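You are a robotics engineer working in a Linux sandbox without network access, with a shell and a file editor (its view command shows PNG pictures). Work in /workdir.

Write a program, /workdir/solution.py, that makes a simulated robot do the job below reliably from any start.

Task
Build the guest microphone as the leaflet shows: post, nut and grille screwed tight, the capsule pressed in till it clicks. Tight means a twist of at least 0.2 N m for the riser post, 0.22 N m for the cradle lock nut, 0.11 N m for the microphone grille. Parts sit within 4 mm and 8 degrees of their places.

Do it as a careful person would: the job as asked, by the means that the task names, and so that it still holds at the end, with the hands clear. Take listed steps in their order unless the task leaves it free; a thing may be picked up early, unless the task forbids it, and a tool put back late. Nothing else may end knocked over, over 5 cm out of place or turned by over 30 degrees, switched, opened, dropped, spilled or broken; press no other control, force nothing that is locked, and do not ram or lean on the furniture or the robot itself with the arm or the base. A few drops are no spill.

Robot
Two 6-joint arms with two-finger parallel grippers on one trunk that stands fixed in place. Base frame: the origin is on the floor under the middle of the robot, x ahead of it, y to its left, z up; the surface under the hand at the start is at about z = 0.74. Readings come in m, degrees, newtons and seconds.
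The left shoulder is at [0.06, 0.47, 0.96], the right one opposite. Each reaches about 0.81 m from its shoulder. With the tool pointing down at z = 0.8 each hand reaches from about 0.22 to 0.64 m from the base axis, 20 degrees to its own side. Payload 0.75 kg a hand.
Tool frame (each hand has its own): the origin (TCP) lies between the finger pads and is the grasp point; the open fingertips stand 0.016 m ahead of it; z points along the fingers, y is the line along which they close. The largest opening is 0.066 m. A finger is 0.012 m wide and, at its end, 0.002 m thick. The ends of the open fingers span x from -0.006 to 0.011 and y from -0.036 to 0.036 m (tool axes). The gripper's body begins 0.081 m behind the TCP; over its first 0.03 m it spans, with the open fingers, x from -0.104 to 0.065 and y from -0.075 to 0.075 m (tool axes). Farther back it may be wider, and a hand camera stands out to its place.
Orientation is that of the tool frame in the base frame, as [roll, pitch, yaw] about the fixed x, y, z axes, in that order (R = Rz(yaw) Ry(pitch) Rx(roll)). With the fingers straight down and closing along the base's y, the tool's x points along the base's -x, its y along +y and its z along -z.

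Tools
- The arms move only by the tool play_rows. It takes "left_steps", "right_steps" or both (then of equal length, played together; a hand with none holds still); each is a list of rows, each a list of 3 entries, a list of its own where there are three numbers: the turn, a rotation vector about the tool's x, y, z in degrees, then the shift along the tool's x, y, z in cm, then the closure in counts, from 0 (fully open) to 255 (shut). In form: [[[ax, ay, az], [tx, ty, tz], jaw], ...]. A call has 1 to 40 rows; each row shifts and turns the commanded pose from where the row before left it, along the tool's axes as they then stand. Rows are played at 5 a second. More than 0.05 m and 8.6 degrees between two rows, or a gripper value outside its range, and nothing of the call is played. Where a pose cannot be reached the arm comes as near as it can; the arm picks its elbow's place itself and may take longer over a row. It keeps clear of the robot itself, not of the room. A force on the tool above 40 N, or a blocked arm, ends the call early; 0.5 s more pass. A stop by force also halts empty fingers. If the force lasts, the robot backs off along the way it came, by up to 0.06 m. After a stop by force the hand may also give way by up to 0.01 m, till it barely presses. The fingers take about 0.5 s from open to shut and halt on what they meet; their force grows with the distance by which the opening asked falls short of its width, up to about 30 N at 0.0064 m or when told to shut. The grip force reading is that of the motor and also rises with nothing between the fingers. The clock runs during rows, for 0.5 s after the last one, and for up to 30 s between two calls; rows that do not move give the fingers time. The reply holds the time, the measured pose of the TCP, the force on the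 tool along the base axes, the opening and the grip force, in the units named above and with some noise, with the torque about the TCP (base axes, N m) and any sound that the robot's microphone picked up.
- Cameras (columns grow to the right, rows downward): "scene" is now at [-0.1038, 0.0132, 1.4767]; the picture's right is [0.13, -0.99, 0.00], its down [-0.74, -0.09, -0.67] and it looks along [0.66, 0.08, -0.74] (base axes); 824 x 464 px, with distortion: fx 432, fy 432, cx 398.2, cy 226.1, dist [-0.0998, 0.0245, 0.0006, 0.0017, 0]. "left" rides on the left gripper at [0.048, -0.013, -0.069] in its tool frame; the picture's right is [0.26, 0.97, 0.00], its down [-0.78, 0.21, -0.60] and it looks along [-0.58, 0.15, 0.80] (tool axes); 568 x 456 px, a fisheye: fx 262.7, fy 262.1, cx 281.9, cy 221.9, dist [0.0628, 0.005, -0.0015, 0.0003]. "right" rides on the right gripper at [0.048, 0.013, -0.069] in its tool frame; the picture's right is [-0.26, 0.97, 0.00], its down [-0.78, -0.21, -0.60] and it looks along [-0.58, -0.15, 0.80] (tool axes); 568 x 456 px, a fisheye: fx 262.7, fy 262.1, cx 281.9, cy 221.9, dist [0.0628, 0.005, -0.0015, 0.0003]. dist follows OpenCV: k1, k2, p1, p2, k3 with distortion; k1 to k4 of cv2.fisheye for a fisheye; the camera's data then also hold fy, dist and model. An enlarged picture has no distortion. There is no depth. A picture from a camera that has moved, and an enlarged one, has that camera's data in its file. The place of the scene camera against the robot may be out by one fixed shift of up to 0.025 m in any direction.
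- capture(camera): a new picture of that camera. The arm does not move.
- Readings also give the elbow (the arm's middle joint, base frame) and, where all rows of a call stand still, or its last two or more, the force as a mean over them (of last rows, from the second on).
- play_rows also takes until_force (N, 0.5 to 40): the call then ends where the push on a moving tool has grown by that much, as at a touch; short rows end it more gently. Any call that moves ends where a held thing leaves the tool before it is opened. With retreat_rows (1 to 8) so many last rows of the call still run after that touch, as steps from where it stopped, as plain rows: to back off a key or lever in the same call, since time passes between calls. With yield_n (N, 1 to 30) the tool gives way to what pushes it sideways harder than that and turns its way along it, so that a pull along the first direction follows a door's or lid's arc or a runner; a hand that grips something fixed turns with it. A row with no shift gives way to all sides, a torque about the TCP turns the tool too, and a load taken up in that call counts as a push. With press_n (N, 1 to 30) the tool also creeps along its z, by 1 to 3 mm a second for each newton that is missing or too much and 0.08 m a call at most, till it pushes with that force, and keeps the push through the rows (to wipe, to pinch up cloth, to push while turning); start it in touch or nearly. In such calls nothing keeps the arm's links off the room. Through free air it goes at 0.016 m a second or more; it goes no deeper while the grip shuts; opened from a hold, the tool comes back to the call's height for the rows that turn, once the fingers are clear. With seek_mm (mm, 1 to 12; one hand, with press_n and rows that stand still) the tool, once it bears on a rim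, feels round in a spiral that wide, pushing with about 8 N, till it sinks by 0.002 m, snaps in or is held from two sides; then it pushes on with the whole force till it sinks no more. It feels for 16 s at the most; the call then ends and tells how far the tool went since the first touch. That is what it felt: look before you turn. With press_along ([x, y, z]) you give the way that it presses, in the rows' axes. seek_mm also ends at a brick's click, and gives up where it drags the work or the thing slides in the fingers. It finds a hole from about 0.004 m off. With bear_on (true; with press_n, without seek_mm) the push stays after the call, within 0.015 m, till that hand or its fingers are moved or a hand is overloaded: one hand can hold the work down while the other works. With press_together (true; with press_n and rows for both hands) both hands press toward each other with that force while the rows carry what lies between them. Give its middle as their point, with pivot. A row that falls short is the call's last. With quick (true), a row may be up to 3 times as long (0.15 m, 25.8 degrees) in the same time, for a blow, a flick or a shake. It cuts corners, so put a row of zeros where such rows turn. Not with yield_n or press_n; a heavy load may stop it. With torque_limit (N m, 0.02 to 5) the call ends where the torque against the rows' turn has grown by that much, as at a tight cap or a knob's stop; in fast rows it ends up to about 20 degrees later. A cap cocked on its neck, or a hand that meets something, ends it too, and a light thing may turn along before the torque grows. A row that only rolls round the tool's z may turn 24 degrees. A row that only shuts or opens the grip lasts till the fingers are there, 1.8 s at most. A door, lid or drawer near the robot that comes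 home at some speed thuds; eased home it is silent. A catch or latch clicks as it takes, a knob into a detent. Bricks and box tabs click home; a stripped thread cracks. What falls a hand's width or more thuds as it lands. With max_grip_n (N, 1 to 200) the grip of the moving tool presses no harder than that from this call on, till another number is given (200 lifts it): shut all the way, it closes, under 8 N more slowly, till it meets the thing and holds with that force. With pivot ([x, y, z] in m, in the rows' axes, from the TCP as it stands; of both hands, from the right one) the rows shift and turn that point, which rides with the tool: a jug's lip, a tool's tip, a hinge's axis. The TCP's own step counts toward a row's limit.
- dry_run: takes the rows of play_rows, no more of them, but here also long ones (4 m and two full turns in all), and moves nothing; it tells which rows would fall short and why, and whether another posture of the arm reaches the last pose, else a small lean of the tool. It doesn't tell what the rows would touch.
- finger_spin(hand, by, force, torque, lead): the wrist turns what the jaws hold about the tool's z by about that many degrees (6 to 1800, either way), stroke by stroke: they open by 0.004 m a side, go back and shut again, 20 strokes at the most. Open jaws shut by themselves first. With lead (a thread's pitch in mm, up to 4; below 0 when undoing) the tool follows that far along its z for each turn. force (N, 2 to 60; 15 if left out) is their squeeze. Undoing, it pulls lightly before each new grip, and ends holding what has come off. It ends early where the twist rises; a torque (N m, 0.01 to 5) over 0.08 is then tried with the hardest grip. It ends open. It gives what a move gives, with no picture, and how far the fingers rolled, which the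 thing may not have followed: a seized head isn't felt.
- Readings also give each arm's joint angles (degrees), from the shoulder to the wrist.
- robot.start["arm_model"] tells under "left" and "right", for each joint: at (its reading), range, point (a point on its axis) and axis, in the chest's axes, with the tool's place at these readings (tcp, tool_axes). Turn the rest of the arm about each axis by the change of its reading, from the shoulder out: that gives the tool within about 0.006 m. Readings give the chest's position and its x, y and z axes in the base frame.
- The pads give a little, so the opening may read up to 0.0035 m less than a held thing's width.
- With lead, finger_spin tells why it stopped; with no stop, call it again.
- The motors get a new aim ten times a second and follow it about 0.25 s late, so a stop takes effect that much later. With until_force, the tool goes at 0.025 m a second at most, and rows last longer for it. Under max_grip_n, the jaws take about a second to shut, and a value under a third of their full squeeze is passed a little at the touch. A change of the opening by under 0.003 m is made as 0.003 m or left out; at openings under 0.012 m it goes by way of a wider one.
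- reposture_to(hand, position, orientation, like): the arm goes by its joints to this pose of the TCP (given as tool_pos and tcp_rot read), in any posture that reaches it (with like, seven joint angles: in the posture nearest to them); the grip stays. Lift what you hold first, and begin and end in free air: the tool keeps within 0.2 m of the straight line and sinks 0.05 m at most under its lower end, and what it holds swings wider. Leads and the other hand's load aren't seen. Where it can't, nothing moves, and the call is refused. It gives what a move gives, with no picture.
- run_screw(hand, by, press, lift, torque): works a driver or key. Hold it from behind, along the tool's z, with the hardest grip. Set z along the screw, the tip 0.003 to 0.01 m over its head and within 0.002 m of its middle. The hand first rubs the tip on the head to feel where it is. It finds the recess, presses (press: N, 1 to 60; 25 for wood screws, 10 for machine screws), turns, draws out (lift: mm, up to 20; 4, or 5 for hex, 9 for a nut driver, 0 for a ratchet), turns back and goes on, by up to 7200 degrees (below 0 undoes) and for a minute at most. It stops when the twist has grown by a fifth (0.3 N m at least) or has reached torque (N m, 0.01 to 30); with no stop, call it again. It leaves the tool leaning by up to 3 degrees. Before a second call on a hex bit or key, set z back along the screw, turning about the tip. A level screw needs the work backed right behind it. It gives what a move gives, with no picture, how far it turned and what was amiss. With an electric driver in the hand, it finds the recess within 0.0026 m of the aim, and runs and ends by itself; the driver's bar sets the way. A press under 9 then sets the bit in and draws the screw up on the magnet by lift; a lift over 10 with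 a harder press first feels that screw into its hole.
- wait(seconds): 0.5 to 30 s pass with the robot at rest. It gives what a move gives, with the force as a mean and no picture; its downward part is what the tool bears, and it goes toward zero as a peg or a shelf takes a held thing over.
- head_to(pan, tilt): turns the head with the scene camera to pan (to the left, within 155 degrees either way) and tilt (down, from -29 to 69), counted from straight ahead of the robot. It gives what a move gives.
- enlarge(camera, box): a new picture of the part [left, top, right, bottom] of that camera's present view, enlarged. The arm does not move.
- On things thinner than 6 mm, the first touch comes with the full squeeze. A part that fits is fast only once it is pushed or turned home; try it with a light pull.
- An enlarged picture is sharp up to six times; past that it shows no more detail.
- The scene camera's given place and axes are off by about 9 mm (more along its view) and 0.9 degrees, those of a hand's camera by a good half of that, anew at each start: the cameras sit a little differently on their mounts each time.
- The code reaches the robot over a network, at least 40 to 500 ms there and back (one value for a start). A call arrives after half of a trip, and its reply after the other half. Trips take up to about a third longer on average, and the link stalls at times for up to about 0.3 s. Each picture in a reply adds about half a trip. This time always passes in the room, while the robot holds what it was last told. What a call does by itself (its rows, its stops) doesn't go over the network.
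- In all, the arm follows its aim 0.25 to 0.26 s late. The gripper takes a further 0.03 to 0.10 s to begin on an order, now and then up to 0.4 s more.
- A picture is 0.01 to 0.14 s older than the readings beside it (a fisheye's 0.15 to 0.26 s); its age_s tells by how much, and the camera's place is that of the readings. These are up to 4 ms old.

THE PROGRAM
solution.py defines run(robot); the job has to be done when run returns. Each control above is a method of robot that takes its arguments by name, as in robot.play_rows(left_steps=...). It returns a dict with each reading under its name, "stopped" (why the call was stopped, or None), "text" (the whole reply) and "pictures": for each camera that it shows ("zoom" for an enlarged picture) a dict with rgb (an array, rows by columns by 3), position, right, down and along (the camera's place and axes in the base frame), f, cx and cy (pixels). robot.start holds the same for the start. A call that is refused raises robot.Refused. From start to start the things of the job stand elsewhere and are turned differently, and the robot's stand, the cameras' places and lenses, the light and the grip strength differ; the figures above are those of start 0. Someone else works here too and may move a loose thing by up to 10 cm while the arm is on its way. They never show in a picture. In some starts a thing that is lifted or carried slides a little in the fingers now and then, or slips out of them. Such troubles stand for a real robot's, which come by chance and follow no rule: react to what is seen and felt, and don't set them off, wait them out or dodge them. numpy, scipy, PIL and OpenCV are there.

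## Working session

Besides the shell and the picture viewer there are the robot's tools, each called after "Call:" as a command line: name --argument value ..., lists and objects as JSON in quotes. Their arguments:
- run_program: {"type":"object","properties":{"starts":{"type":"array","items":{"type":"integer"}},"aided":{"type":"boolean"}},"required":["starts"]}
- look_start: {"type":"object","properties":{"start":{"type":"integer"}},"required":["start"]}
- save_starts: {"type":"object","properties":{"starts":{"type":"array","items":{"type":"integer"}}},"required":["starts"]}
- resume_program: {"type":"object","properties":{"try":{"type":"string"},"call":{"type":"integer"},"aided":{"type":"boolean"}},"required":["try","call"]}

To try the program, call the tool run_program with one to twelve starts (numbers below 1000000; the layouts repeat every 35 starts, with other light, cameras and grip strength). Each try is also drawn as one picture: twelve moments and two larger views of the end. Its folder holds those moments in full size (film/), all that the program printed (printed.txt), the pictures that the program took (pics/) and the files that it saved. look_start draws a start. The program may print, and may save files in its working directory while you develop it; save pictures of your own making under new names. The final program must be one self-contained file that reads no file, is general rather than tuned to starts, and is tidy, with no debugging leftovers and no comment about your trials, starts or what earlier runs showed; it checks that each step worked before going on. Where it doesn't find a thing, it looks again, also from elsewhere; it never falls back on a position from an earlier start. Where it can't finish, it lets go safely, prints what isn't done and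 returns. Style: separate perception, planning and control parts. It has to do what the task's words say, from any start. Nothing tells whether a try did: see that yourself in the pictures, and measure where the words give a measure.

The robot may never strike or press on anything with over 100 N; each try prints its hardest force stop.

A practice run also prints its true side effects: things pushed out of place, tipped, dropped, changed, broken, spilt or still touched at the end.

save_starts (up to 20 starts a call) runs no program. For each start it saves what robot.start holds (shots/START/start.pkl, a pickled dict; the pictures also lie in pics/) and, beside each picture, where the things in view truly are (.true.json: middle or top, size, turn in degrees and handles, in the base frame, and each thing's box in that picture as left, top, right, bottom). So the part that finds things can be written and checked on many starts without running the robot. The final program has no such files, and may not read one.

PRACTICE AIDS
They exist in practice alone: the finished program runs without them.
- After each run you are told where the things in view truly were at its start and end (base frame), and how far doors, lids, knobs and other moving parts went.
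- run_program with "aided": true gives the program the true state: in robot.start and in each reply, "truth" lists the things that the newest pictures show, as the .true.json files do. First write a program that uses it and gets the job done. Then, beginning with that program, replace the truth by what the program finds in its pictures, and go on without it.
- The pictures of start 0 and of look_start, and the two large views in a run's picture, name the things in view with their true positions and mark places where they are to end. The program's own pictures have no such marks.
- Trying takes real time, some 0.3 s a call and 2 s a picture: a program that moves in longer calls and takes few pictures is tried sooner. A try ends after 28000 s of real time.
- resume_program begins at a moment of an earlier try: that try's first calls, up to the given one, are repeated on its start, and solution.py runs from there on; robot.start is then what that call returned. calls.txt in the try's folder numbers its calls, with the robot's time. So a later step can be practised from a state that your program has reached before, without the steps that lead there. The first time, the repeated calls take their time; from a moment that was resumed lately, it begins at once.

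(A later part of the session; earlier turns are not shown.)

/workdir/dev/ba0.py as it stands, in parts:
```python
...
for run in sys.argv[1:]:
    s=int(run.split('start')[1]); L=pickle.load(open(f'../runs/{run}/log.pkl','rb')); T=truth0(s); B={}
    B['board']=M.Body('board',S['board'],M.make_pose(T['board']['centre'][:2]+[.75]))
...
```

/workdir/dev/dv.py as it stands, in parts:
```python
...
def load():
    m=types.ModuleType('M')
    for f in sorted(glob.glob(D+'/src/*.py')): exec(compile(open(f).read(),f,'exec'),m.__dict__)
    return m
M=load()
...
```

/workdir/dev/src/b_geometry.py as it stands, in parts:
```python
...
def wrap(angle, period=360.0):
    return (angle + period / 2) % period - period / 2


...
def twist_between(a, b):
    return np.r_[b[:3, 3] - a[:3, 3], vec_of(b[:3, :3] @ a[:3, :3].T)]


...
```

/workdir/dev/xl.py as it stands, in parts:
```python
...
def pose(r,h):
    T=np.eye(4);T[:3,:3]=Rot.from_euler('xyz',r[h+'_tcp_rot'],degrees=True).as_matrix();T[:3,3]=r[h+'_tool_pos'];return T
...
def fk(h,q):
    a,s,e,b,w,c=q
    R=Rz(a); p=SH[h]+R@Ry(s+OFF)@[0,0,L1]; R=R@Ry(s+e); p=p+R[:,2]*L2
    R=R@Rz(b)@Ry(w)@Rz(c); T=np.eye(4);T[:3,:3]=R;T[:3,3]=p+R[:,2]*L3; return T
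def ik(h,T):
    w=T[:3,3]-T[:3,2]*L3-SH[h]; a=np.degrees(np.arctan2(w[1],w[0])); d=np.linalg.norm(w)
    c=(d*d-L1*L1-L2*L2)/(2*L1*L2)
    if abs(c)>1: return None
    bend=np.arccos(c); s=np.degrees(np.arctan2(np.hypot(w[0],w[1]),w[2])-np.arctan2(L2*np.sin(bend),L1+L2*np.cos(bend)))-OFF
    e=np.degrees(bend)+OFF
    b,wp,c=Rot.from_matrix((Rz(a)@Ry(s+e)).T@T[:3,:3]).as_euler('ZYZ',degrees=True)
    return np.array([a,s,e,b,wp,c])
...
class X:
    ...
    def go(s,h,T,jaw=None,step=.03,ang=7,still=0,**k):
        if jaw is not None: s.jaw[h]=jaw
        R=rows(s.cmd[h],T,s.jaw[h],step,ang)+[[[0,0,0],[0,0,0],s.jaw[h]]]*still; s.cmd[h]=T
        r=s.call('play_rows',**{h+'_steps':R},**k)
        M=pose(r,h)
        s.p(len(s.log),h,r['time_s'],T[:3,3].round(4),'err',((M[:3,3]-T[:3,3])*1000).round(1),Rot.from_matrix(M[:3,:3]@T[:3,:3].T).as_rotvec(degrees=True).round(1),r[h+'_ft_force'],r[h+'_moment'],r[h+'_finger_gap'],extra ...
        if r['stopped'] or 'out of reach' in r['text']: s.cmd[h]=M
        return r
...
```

```bash
cd /workdir/dev; cat > t3.py <<'EOF'
from dv import *
import xl
np.set_printoptions(precision=2,suppress=True,linewidth=200)
def jac(h,q):
    T=xl.fk(h,q); return np.array([M.twist_between(T,xl.fk(h,q+np.eye(6)[j]*.01))*[1,1,1,np.pi/180,np.pi/180,np.pi/180]/np.radians(.01) for j in range(6)]).T
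im=np.full((6*130,1500,3),255,np.uint8)
for ri,run in enumerate(sorted(glob.glob('../runs/007*'))):
    L=pickle.load(open(run+'/log.pkl','rb')); X=[]
    for e in L:
        h=list(e['k'])[0].split('_')[0]
        if e['tag']:
            q=xl.ik(h,xl.pose(e['r'],h)); c=xl.ik(h,e['cmd'][h]); tau=jac(h,q).T@np.r_[e['r'][h+'_ft_force'],e['r'][h+'_moment']]
            X.append(np.r_[M.wrap(c-q),tau,q,e['r']['time_s']])
    X=np.array(X); n=len(X)//6
    for j in range(6):
        y0=j*130+65; cv2.line(im,(0,y0),(1500,y0),(200,200,200)); s=[100,25,50,50,50,50][j]
        cv2.polylines(im,[np.c_[np.arange(len(X))*7.5,y0-X[:,j]*s].astype(np.int32)],0,[(255,0,0),(0,0,255)][ri])
        cv2.putText(im,f'q{j+1} cmd-q, box +-{65/s:.2f}',(0,j*130+12),0,.4,(0,0,0))
        K=[np.polyfit(np.radians(X[k*n:(k+1)*n,j]),X[k*n:(k+1)*n,6+j],1) for k in range(6)]
        print(run[-2:],j,'K',np.array([k[0] for k in K]).round(0),'zero',np.array([np.degrees(-k[1]/k[0]) for k in K]),'hi',np.array([X[k*n+10:k*n+13,j].mean() for k in range(6)]),'lo',np.array([X[k*n+22:k*n+25,j].mean() for k in range(6)]))
    print(X[[0,n,2*n],12:18]); print(np.diff(X[:8,-1]))
cv2.imwrite('v/a.png',im)
EOF
python3 t3.py
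```

```text
t1 0 K [-41. -14.  17. -52. -38. -15.] zero [-0.12 -0.42 -0.26 -0.16 -0.01 -0.6 ] hi [-0.01  0.04 -0.04  0.01 -0.03  0.06] lo [-0.27 -0.17 -0.17 -0.19 -0.11 -0.3 ]
t1 1 K [-39. -44. -50. -38. -35. -50.] zero [-0.86 -0.8  -0.97 -0.18  0.04 -0.03] hi [-0.31 -0.15 -0.49  0.38  0.44  0.4 ] lo [-2.28 -1.63 -2.13 -1.39 -0.62 -1.26]
t1 2 K [-57. -43. -51. -59. -34. -41.] zero [-0.28 -0.27 -0.1  -0.   -0.28  0.16] hi [-0.3   0.11  0.14  0.26  0.11  0.2 ] lo [-0.55 -0.31 -0.58 -0.18 -0.44 -0.26]
t1 3 K [  1. -12.  -5.   1.  -2.  -6.] zero [-0.6  -0.89 -0.72  0.65 -0.09  0.59] hi [-0.77 -0.63 -1.    0.4  -0.06  0.4 ] lo [-1.01 -0.91 -1.09  0.08 -0.27 -0.24]
t1 4 K [-51. -18. -31. -17.  -5. -17.] zero [-0.17 -0.47  0.06 -0.14 -1.11  0.24] hi [-0.05  0.17  0.14  0.07  0.45 -0.1 ] lo [-0.4  -0.35  0.13 -0.35 -0.05 -0.49]
t1 5 K [-2. -1. -1. -1. -0. -1.] zero [ 0.29  0.14  0.45 -0.07 -0.55 -0.12] hi [ 0.28  0.25  0.33 -0.16  0.18 -0.16] lo [ 0.1   0.14  0.19 -0.05  0.15  0.17]
[[-47.    37.73  70.84   0.96  33.13  -0.33]
 [-34.19  11.92 103.77   0.66  65.36  19.94]
 [-38.39  24.3   89.54 -58.82  32.35  76.49]]
[1. 1. 1. 1. 1. 1. 1.]
t2 0 K [  9. -17. -28.   9.  25. -41.] zero [ 0.02  0.05  0.07  0.46  0.09 -0.03] hi [0.13 0.15 0.18 0.15 0.17 0.13] lo [-0.13 -0.17 -0.16 -0.08 -0.05 -0.12]
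t2 1 K [-44. -30. -49. -36. -33. -40.] zero [-0.34 -0.26 -0.3  -0.18 -0.28 -0.27] hi [0.33 0.48 0.17 0.32 0.27 0.22] lo [-1.77 -0.95 -1.6  -1.62 -0.97 -1.34]
t2 2 K [-69. -45. -64. -76. -42. -74.] zero [ 0.28 -0.21  0.35  0.11 -0.16  0.19] hi [0.42 0.29 0.41 0.35 0.25 0.45] lo [ 0.07 -0.35 -0.1  -0.07 -0.34 -0.2 ]
t2 3 K [ -4. -17.  -7.   0.  13.  -9.] zero [-0.26  0.04 -0.16  8.88 -0.42 -0.19] hi [-0.15  0.24 -0.22 -0.14 -0.37 -0.3 ] lo [-0.09 -0.09 -0.51 -0.6  -0.64 -0.26]
t2 4 K [-19. -12.   8.  -1. -31.   4.] zero [-0.32 -0.98 -0.54  4.97 -0.1  -0.94] hi [-0.11  0.26 -0.02 -0.12  0.12  0.03] lo [-0.56  0.02 -0.4  -0.5  -0.07 -0.29]
t2 5 K [-2. -4. -1. -2. -4.  0.] zero [ 0.1  -0.15  0.   -0.17  0.22 -2.13] hi [ 0.06  0.12  0.27 -0.1   0.37  0.13] lo [-0.31 -0.33  0.38  0.2  -0.   -0.18]
[[-47.05  37.03  70.43   0.44  33.14  -0.18]
 [-34.63  11.81 103.13  -0.06  65.51  19.8 ]
 [-38.88  23.42  89.42 -58.98  31.94  75.88]]
[1.1 1.  1.  1.  1.1 1.  1. ]
```

View /workdir/dev/v/a.png

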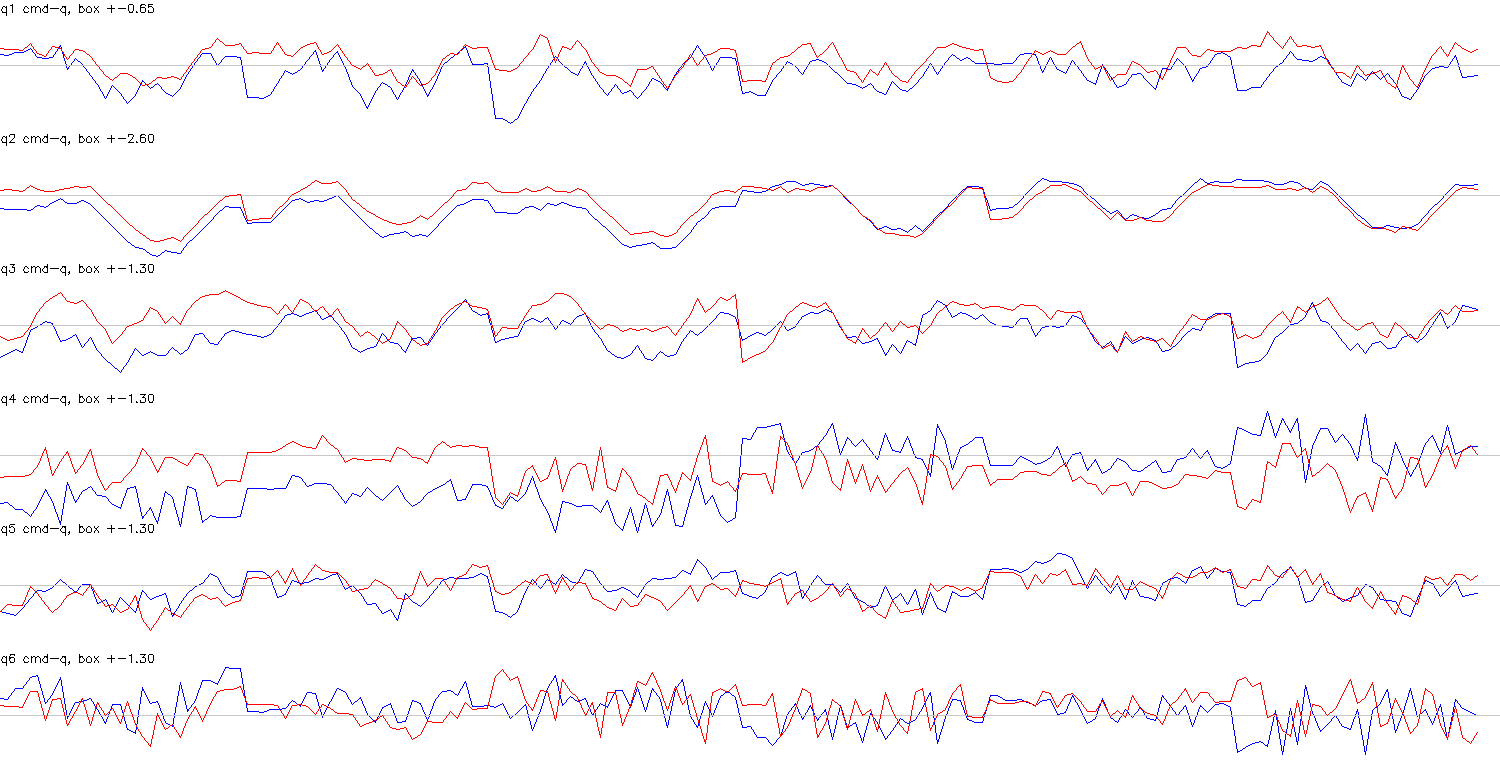

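```bash
cd /workdir; ls; ls dev dev/src runs; wc -l dev/src/*.py
```

```text
dev
pics
runs
shots
solution.py
start0
dev:
P.json
__pycache__
ba0.py
ba1.py
ba_005_start1.pkl
ba_005_start19.pkl
ba_005_start4.pkl
ba_006_start1.pkl
ba_006_start18.pkl
ba_006_start2.pkl
dv.py
err.pkl
err.py
err2.py
shapes0.py
show1.py
src
t1.py
t2.py
t3.py
v
xl.py

dev/src:
a_head.py
b_geometry.py
d_vision.py

runs:
002_start1
003_start1
004_start1
005_start1
005_start19
005_start4
006_start1
006_start18
006_start2
007_start1
007_start2
   18 dev/src/a_head.py
  234 dev/src/b_geometry.py
  227 dev/src/d_vision.py
  479 total
```

```bash
cd /workdir/dev; cat src/a_head.py src/b_geometry.py src/d_vision.py
```

```text
"""Builds the guest microphone with two arms and three cameras.

The file has five parts: geometry, the models of the parts and of the robot,
perception, planning and control. The job itself comes last.

Lengths are in metres and angles in degrees, save the drawings of the parts,
which are in millimetres. The frame of all world poses is the base frame as
pinned to the parts board, whose top is the plane z = BOARD_Z.
"""
import itertools

import cv2
import numpy as np
from scipy.spatial import ConvexHull
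from scipy.spatial.transform import Rotation

cv2.setNumThreads(1)


# =============================================================================
# Geometry
# =============================================================================

MM = 0.001
UP = np.array([0.0, 0.0, 1.0])


def unit(v):
    return v / (np.linalg.norm(v, axis=-1, keepdims=True) + 1e-12)


def rot_z(angle):
    c, s = np.cos(np.radians(angle)), np.sin(np.radians(angle))
    return np.array([[c, -s, 0], [s, c, 0], [0, 0, 1.0]])


def rot_y(angle):
    c, s = np.cos(np.radians(angle)), np.sin(np.radians(angle))
    return np.array([[c, 0, s], [0, 1.0, 0], [-s, 0, c]])


def rot_vec(degrees):
    return cv2.Rodrigues(np.radians(np.asarray(degrees, float)))[0]


def vec_of(rotation):
    return Rotation.from_matrix(rotation).as_rotvec(degrees=True)


def rot_between(a, b):
    """The smallest rotation that takes the direction a to the direction b."""
    return rot_vec(unit(np.cross(a, b)) * angle_between(a, b))


def angle_between(a, b):
    return np.degrees(np.arctan2(np.linalg.norm(np.cross(a, b)), np.dot(a, b)))


def azimuth(v):
    return np.degrees(np.arctan2(v[1], v[0]))


def wrap(angle, period=360.0):
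    return (angle + period / 2) % period - period / 2


def make_pose(place=(0, 0, 0), rotation=None):
    pose = np.eye(4)
    pose[:3, 3] = place
    if rotation is not None:
        pose[:3, :3] = rotation
    return pose


def inverse(pose):
    return make_pose(-pose[:3, :3].T @ pose[:3, 3], pose[:3, :3].T)


def apply(pose, points):
    return np.asarray(points) @ pose[:3, :3].T + pose[:3, 3]


def shifted(pose, by):
    return make_pose(pose[:3, 3] + by, pose[:3, :3])


def turned(pose, rotation, about):
    return make_pose(about + rotation @ (pose[:3, 3] - about), rotation @ pose[:3, :3])


def nudged(pose, twist):
    """The pose moved by a twist: a shift, then a turn about its origin, in world axes."""
    return make_pose(pose[:3, 3] + twist[:3], rot_vec(twist[3:]) @ pose[:3, :3])


def twist_between(a, b):
    return np.r_[b[:3, 3] - a[:3, 3], vec_of(b[:3, :3] @ a[:3, :3].T)]


def spread(shift, turn):
    """Standard deviations of a twist from those of its shift (mm) and turn (degrees)."""
    return np.r_[np.ones(3) * shift * MM, np.ones(3) * turn]


class Lathe:
    """A solid of revolution about a line parallel to z.

    The profile runs over the underside outward, up the flank and over the top
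    inward, in rows of (radius, height, crease). A crease counts as an edge even
    where it is no silhouette.
    """

    def __init__(self, profile, at=(0, 0)):
        profile = np.array(profile, float)
        self.r, self.z, self.crease = profile[:, 0] * MM, profile[:, 1] * MM, profile[:, 2]
        self.origin = np.array([at[0], at[1], 0]) * MM
        self.dr, self.dz = np.diff(self.r), np.diff(self.z)
        self.length = np.hypot(self.dr, self.dz)
        self.nr, self.nz = self.dz / self.length, -self.dr / self.length

    def corners(self, count=12):
        phi = np.arange(count) * 2 * np.pi / count
        ring = np.c_[np.cos(phi), np.sin(phi), 0 * phi]
        return (self.r[:, None, None] * ring + self.z[:, None, None] * UP).reshape(-1, 3) + self.origin

    def outline(self, eye, step):
        """Points, tangents, weights and small offsets into the open of the edges seen from eye."""
        eye = eye - self.origin
        away, facing = np.hypot(eye[0], eye[1]) + 1e-9, np.arctan2(eye[1], eye[0])
        level = self.nr * self.r[:-1] - self.nz * (eye[2] - self.z[:-1])

        counts = np.where(self.r[1:-1] > 0, np.ceil(2 * np.pi * self.r[1:-1] / step).clip(16, 200), 0).astype(int)
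        k = np.repeat(np.arange(1, len(self.r) - 1), counts)
        phi = 2 * np.pi * fractions(counts)
        front = [self.nr[j] * away * np.cos(phi) > level[j] for j in (k - 1, k)]
        convex = self.dr[k - 1] * self.dz[k] >= self.dz[k - 1] * self.dr[k]
        weight = np.where(front[0] & front[1], self.crease[k], (front[0] != front[1]) & convex)
        rim = np.c_[self.r[k], self.z[k], phi, np.sign(self.nr[k - 1] + self.nr[k]), weight, 0 * k + 1, 0 * k, 0 * k]

        cosine = level / (self.nr * away + 1e-12)
        counts = np.where((abs(cosine) < 1) & (self.nr > 0), np.round(self.length / step + 0.3), 0).astype(int)
        k, along = np.repeat(np.arange(len(counts)), counts), fractions(counts)
        flanks = [np.c_[self.r[k] + along * self.dr[k], self.z[k] + along * self.dz[k], side * np.arccos(cosine[k]),
                        0 * k + 1, 0 * k + 1, 0 * k, -self.nz[k], self.nr[k]] for side in (1, -1)]

        r, z, phi, out, weight, t_round, t_out, t_up = np.vstack([rim[rim[:, 4] > 0]] + flanks).T[:, :, None]
        radial = np.c_[np.cos(phi + facing), np.sin(phi + facing), 0 * phi]
        tangent = t_round * radial[:, [1, 0, 2]] * [-1, 1, 0] + t_out * radial + t_up * UP
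        return self.origin + r * radial + z * UP, tangent, weight[:, 0], 0.25 * MM * out * radial

    def depth(self, eye, rays):
        """For each ray the share of its length at which it first meets the solid."""
        eye = eye - self.origin
        x, y, z = rays.T[:, :, None]
        flat = abs(self.dz) < 1e-7
        with np.errstate(all="ignore"):
            t = (self.z[:-1][flat] - eye[2]) / z
            r = np.hypot(eye[0] + t * x, eye[1] + t * y)
            hits = [np.where((r - self.r[:-1][flat]) * (r - self.r[1:][flat]) <= 0, t, np.inf)]
            slope, low, high = (self.dr[~flat] / self.dz[~flat]), self.z[:-1][~flat], self.z[1:][~flat]
            r = self.r[:-1][~flat] + slope * (eye[2] - low)
            a = x * x + y * y - (slope * z) ** 2
            b = eye[0] * x + eye[1] * y - r * slope * z
            root = np.sqrt(b * b - a * (eye[0] ** 2 + eye[1] ** 2 - r * r))
            for t in ((-b - root) / a, (-b + root) / a):
                hits.append(np.where((eye[2] + t * z - low) * (eye[2] + t * z - high) <= 0, t, np.inf))
        hits = np.hstack(hits)
        return np.where(hits > 0, hits, np.inf).min(axis=1)


class Hull:
    """A convex solid given by its corners; its edges count with the given weight."""

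    def __init__(self, corners, weight=1.0):
        self.points, self.weight = np.array(corners, float) * MM, weight
        hull = ConvexHull(self.points)
        self.planes = np.unique(hull.equations.round(7), axis=0)
        edges = [(*np.delete(face, j), i, other) for i, face in enumerate(hull.simplices)
                 for j, other in enumerate(hull.neighbors[i])
                 if other > i and hull.equations[i, :3] @ hull.equations[other, :3] < 0.99]
        edges = np.array(edges)
        self.ends, self.sides = self.points[edges[:, :2]], hull.equations[edges[:, 2:]]

    def corners(self):
        return self.points

    def outline(self, eye, step):
        ends = self.ends[(self.sides @ np.r_[eye, 1] > 0).any(axis=1) & (self.weight > 0)]
        span = ends[:, 1] - ends[:, 0]
        counts = np.ceil(np.linalg.norm(span, axis=1) / step).clip(1, 200).astype(int)
        k = np.repeat(np.arange(len(counts)), counts)
        points = ends[k, 0] + fractions(counts)[:, None] * span[k]
        return points, unit(span[k]), np.full(len(k), self.weight), 0 * points

    def depth(self, eye, rays):
        rate = rays @ self.planes[:, :3].T
        with np.errstate(all="ignore"):
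            t = -(self.planes @ np.r_[eye, 1] + 0.1 * MM) / rate
        enter = np.where(rate < 0, t, 0).max(axis=1).clip(0)
        return np.where(enter < np.where(rate >= 0, t, np.inf).min(axis=1), enter, np.inf)


def fractions(counts):
    """For each count n the middles of n equal pieces of 0..1, all in one array."""
    first = np.repeat(np.cumsum(counts) - counts, counts)
    return (np.arange(counts.sum()) - first + 0.5) / np.repeat(counts, counts)


def block(x, y, z, weight=1.0):
    return Hull(list(itertools.product(x, y, z)), weight)


class Shape:
    """The solids of one rigid thing."""

    def __init__(self, *solids):
        self.solids = solids
        self.corners = np.vstack([solid.corners() for solid in solids])
        self.low, self.high = self.corners.min(axis=0), self.corners.max(axis=0)
        self.middle = (self.low + self.high) / 2
        self.radius = np.linalg.norm(self.corners - self.middle, axis=1).max()

    def depth(self, eye, rays):
        offset = self.middle - eye
        near = (unit(rays) @ offset) ** 2 > offset @ offset - (1.05 * self.radius) ** 2
        depth = np.full(len(rays), np.inf)
        if near.any():
            depth[near] = np.min([solid.depth(eye, rays[near]) for solid in self.solids], axis=0)
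        return depth


class Body:
    """A shape at a pose in the world. A camera's mount is a body without a shape."""

    def __init__(self, name, shape, pose):
        self.name, self.shape, self.pose = name, shape, pose

    @property
    def place(self):
        return self.pose[:3, 3]

    @property
    def axis(self):
        return self.pose[:3, 2]

    @property
    def middle(self):
        return apply(self.pose, self.shape.middle)

    def depth(self, eye, rays):
        return self.shape.depth(apply(inverse(self.pose), eye), rays @ self.pose[:3, :3])


# =============================================================================
# Perception: pictures, and fitting shapes to their edges
# =============================================================================

def camera_pose(picture):
    axes = np.array([picture["right"], picture["down"], picture["along"]]).T
    return make_pose(picture["position"], Rotation.from_matrix(axes).as_matrix())


class View:
    """One picture with its lens. Pictures from one stand of a camera share a mount."""

    def __init__(self, picture, mount):
        self.mount, self.rgb = mount, picture["rgb"]
        self.model, self.dist = picture.get("model"), picture.get("dist")
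        self.focal = np.array([picture["f"], picture.get("fy", picture["f"])])
        self.centre = np.array([picture["cx"], picture["cy"]]) - 0.5
        self.size = np.array(self.rgb.shape[1::-1])
        self.tone = cv2.GaussianBlur(self.rgb.astype(np.float32) + 25, (0, 0), 0.7)
        self.grain = float(np.median(np.linalg.norm(np.diff(np.log(self.tone[::4]), axis=1), axis=2)))
        self.edge_maps = {}

    def project(self, points):
        x, y, z = np.moveaxis(apply(inverse(self.mount.pose), points), -1, 0)
        k = self.dist
        if self.model == "fisheye":
            off = np.hypot(x, y) + 1e-12
            t = np.arctan2(off, z)
            scale = t * np.polyval([k[3], k[2], k[1], k[0], 1], t * t) / off
            x, y = x * scale, y * scale
        else:
            x, y = x / np.maximum(z, 1e-4), y / np.maximum(z, 1e-4)
            if self.model == "radial":
                rr = np.minimum(x * x + y * y, 4.0)
                gain = np.polyval([k[4], k[1], k[0], 1], rr)
                x, y = (x * gain + 2 * k[2] * x * y + k[3] * (rr + 2 * x * x),
                        y * gain + 2 * k[3] * x * y + k[2] * (rr + 2 * y * y))
        return np.stack([x, y], axis=-1) * self.focal + self.centre

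    def rays(self, pixels):
        """Unit directions in the world through the given pixels."""
        flat = ((np.reshape(pixels, (-1, 2)) - self.centre) / self.focal).astype(float)
        if self.model == "fisheye":
            seen = np.linalg.norm(flat, axis=1)
            t = seen.copy()
            for _ in range(8):
                t = seen / np.polyval([*self.dist[::-1], 1], t * t)
            local = np.c_[unit(flat) * np.sin(t)[:, None], np.cos(t)]
        else:
            if self.model == "radial":
                flat = cv2.undistortPoints(flat[:, None], np.eye(3), np.asarray(self.dist, float))[:, 0]
            local = unit(np.c_[flat, np.ones(len(flat))])
        return local @ self.mount.pose[:3, :3].T

    def on_plane(self, pixels, height):
        rays = self.rays(pixels)
        return self.mount.place + rays * ((height - self.mount.place[2]) / np.minimum(rays[:, 2], -1e-3))[:, None]

    def shows(self, pixels, margin=3):
        inside = ((pixels > margin) & (pixels < self.size - 1 - margin)).all(axis=-1)
        if self.model == "fisheye":
            inside &= np.linalg.norm(pixels - self.centre, axis=-1) < 1.08 * self.focal[0]
        return inside

    def pixel_size(self, points):
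        return np.linalg.norm(points - self.mount.place, axis=-1) / self.focal[0]

    def sample(self, image, pixels):
        return cv2.remap(image, pixels.astype(np.float32), None, cv2.INTER_LINEAR, borderMode=cv2.BORDER_REPLICATE)

    def clarity(self, strength):
        return strength ** 2 / (strength ** 2 + (0.015 + 2 * self.grain) ** 2)

    def edge_map(self, cell):
        """For eight directions, how clearly an edge across it runs through each cell of pixels."""
        if cell not in self.edge_maps:
            gx, gy = (cv2.Sobel(np.log(self.tone), cv2.CV_32F, *d, scale=0.125) for d in ((1, 0), (0, 1)))
            xx, xy, yy = (cv2.transform(a * b, np.ones((1, 3))) for a, b in ((gx, gx), (gx, gy), (gy, gy)))
            along, across = cv2.GaussianBlur(xx - yy, (0, 0), 1), cv2.GaussianBlur(2 * xy, (0, 0), 1)
            strength = np.hypot(along, across) + 1e-9
            clear, maps = self.clarity(np.sqrt(strength) * 0.7), []
            for angle in np.arange(8) * np.pi / 4:
                match = (float(np.cos(angle)) * along + float(np.sin(angle)) * across) / strength
                wide = cv2.dilate(clear * np.maximum(match, 0) ** 2, np.ones((cell | 1, cell | 1)))
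                maps.append(np.pad(cv2.GaussianBlur(wide[::cell, ::cell], (0, 0), 0.7), 1))
            self.edge_maps[cell] = np.array(maps)
        return self.edge_maps[cell]


class Outline:
    """The edge points of some bodies that a view should show."""

    def __init__(self, view, bodies, blockers, spacing):
        self.view, self.bodies = view, bodies
        eye, pieces = view.mount.place, []
        for index, body in enumerate(bodies):
            local_eye = apply(inverse(body.pose), eye)
            step = min(spacing * view.pixel_size(body.middle), body.shape.radius / 5)
            for solid in body.shape.solids:
                points, tangents, weights, offsets = solid.outline(local_eye, step)
                turn = body.pose[:3, :3].T
                pieces.append(np.c_[apply(body.pose, points), tangents @ turn, offsets @ turn, weights,
                                    np.full(len(points), index)])
        rows = np.vstack(pieces)
        self.whole = rows[:, 9].sum()
        rows = rows[view.shows(view.project(rows[:, :3]))]
        for body in dict.fromkeys([*bodies, *blockers]):
            rays = rows[:, :3] + rows[:, 6:9] - eye
            rows = rows[body.depth(eye, rays) > 1 - 0.8 * MM / np.linalg.norm(rays, axis=1)]
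        self.points, self.weights, self.owner = rows[:, :3], rows[:, 9], rows[:, 10].astype(int)
        self.pixels = view.project(self.points)
        self.by_shift = np.stack([(view.project(self.points + 1e-5 * e) - self.pixels) / 1e-5 for e in np.eye(3)], 2)
        self.along = unit(np.einsum("nij,nj->ni", self.by_shift, rows[:, 3:6]))
        self.across = self.along[:, ::-1] * [1, -1]

    def flow(self, body):
        """How the pixels move with a twist of one of the bodies or of the camera's mount."""
        if body is self.view.mount:
            sign = -np.ones(len(self.points))
        else:
            sign = np.array([b is body for b in self.bodies], float)[self.owner]
        by_turn = np.radians(np.cross((self.points - body.place)[:, None], self.by_shift))
        return np.concatenate([self.by_shift, by_turn], axis=2) * sign[:, None, None]

    def edges(self, reach):
        """Offsets and clarity of the clearest picture edges across each point, within reach pixels."""
        steps = np.arange(-reach - 2, reach + 3.0)
        line = self.pixels[:, None] + steps[:, None] * self.across[:, None]
        tone = sum(self.view.sample(self.view.tone, line + k * self.along[:, None]) for k in (-1.5, 0, 1.5)) / 3
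        slope = np.linalg.norm(tone[:, 2:] - tone[:, :-2], axis=2) / 2
        left, middle, right = slope[:, :-2], slope[:, 1:-1], slope[:, 2:]
        peaks = np.where((middle > left) & (middle >= right), middle, 0) / tone[:, 2:-2].mean(axis=2)
        offsets = steps[2:-2] + 0.5 * (left - right) / np.minimum(left - 2 * middle + right, -1e-6)
        best = np.argsort(-peaks, axis=1)[:, :3]
        peaks = np.take_along_axis(peaks, best, 1)
        return np.take_along_axis(offsets, best, 1), self.view.clarity(peaks) * np.sqrt(peaks / (peaks[:, :1] + 1e-9))

    def slack(self):
        """How far in pixels a true edge may lie from the drawn one."""
        return np.hypot(0.6, 0.2 * MM / self.view.pixel_size(self.points))

    def support(self):
        """For each point, how well the picture bears it out (0 to 1)."""
        if len(self.points) == 0:
            return np.zeros(0)
        slack = 1.5 * self.slack()[:, None]
        offsets, clarity = self.edges(int(np.ceil(2 * slack.max())))
        return (clarity * np.exp(-0.5 * (offsets / slack) ** 2)).max(axis=1)

    def quality(self):
        return float(self.support() @ self.weights / (self.weights.sum() + 3))

    def scan(self, body, twists, cell):
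        """How well the outline would lie on picture edges after each of many twists of the body."""
        maps = self.view.edge_map(cell)
        moved = (self.pixels[..., None] + self.flow(body) @ twists.T) / cell + 1.5
        column = moved[:, 0].clip(0, maps.shape[2] - 1).astype(int)
        row = moved[:, 1].clip(0, maps.shape[1] - 1).astype(int)
        way = np.round(np.arctan2(self.across[:, 1], self.across[:, 0]) / (np.pi / 8)).astype(int) % 8
        return self.weights @ maps[way[:, None], row, column] / (self.weights.sum() + 3)


def fit(views, bodies, blockers, free, reach, spacing=5.0, priors=None):
    """Moves the free bodies and mounts till the outlines of the bodies lie on picture edges.

    free maps each to the spread of its pose about its prior, by default its present
    pose. reach is how far the outlines may be off at first. Returns the covariance
    of the free twists.
    """
    movers = list(free)
    priors = [(priors or {}).get(body, body.pose) for body in movers]
    stiffness = np.zeros((6 * len(movers),) * 2)
    for i, body in enumerate(movers):
        stiffness[6 * i:6 * i + 6, 6 * i:6 * i + 6] = information(free[body])
    normal, last = stiffness, False
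    while not last:
        last = reach <= 0.6 * MM
        terms = []
        for view in views:
            outline = Outline(view, bodies, blockers, spacing)
            if len(outline.points):
                slack = outline.slack()
                width = np.maximum(slack, 0.5 * reach / view.pixel_size(outline.points)).clip(0, 25)
                offsets, clarity = outline.edges(int(np.ceil(2.2 * np.percentile(width, 90))))
                flow = np.hstack([np.einsum("ni,nij->nj", outline.across, outline.flow(body)) for body in movers])
                terms.append((flow, offsets, clarity * outline.weights[:, None], slack, width))
        if not terms:
            break
        flow, offsets, clarity, slack, width = (np.concatenate(column) for column in zip(*terms))
        strayed = np.concatenate([twist_between(prior, body.pose) for prior, body in zip(priors, movers)])
        twist = np.zeros(len(strayed))
        for narrowing in (1, 0.85, 0.7, 0.55, 0.45):
            scale = np.maximum(slack, width * narrowing)[:, None]
            weights = clarity * np.exp(-0.5 * ((offsets - (flow @ twist)[:, None]) / scale) ** 2)
            pick = weights.argmax(axis=1)[:, None]
            weights = (np.take_along_axis(weights, pick, 1) / (2 * scale) ** 2)
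            normal = stiffness + flow.T @ (flow * weights)
            twist = np.linalg.solve(normal, flow.T @ (np.take_along_axis(offsets, pick, 1) * weights)[:, 0]
                                    - stiffness @ strayed)
        for i, body in enumerate(movers):
            body.pose = nudged(body.pose, twist[6 * i:6 * i + 6])
        reach *= 0.45
    return np.linalg.inv(normal)


def information(deviation):
    """The inverse covariance of a twist, from six standard deviations or from a covariance."""
    return np.diag(1 / np.maximum(deviation, 1e-6) ** 2) if np.ndim(deviation) == 1 else np.linalg.inv(deviation)


def twist_grid(*ranges):
    """All twists from (index, limit, step) ranges of their components."""
    axes = [np.arange(-int(limit / step), int(limit / step) + 1) * step for _, limit, step in ranges]
    twists = np.zeros((np.prod([len(axis) for axis in axes]), 6))
    twists[:, [index for index, _, _ in ranges]] = np.stack(np.meshgrid(*axes), axis=-1).reshape(-1, len(axes))
    return twists


def best_apart(scores, twists, apart, count):
    """The best few twists that differ from each other by at least the given twist."""
    scores, chosen = scores.copy(), []
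    while len(chosen) < count and scores.max() > 0:
        chosen.append(scores.argmax())
        scores[(abs(twists - twists[chosen[-1]]) <= apart).all(axis=1)] = 0
    return chosen
```

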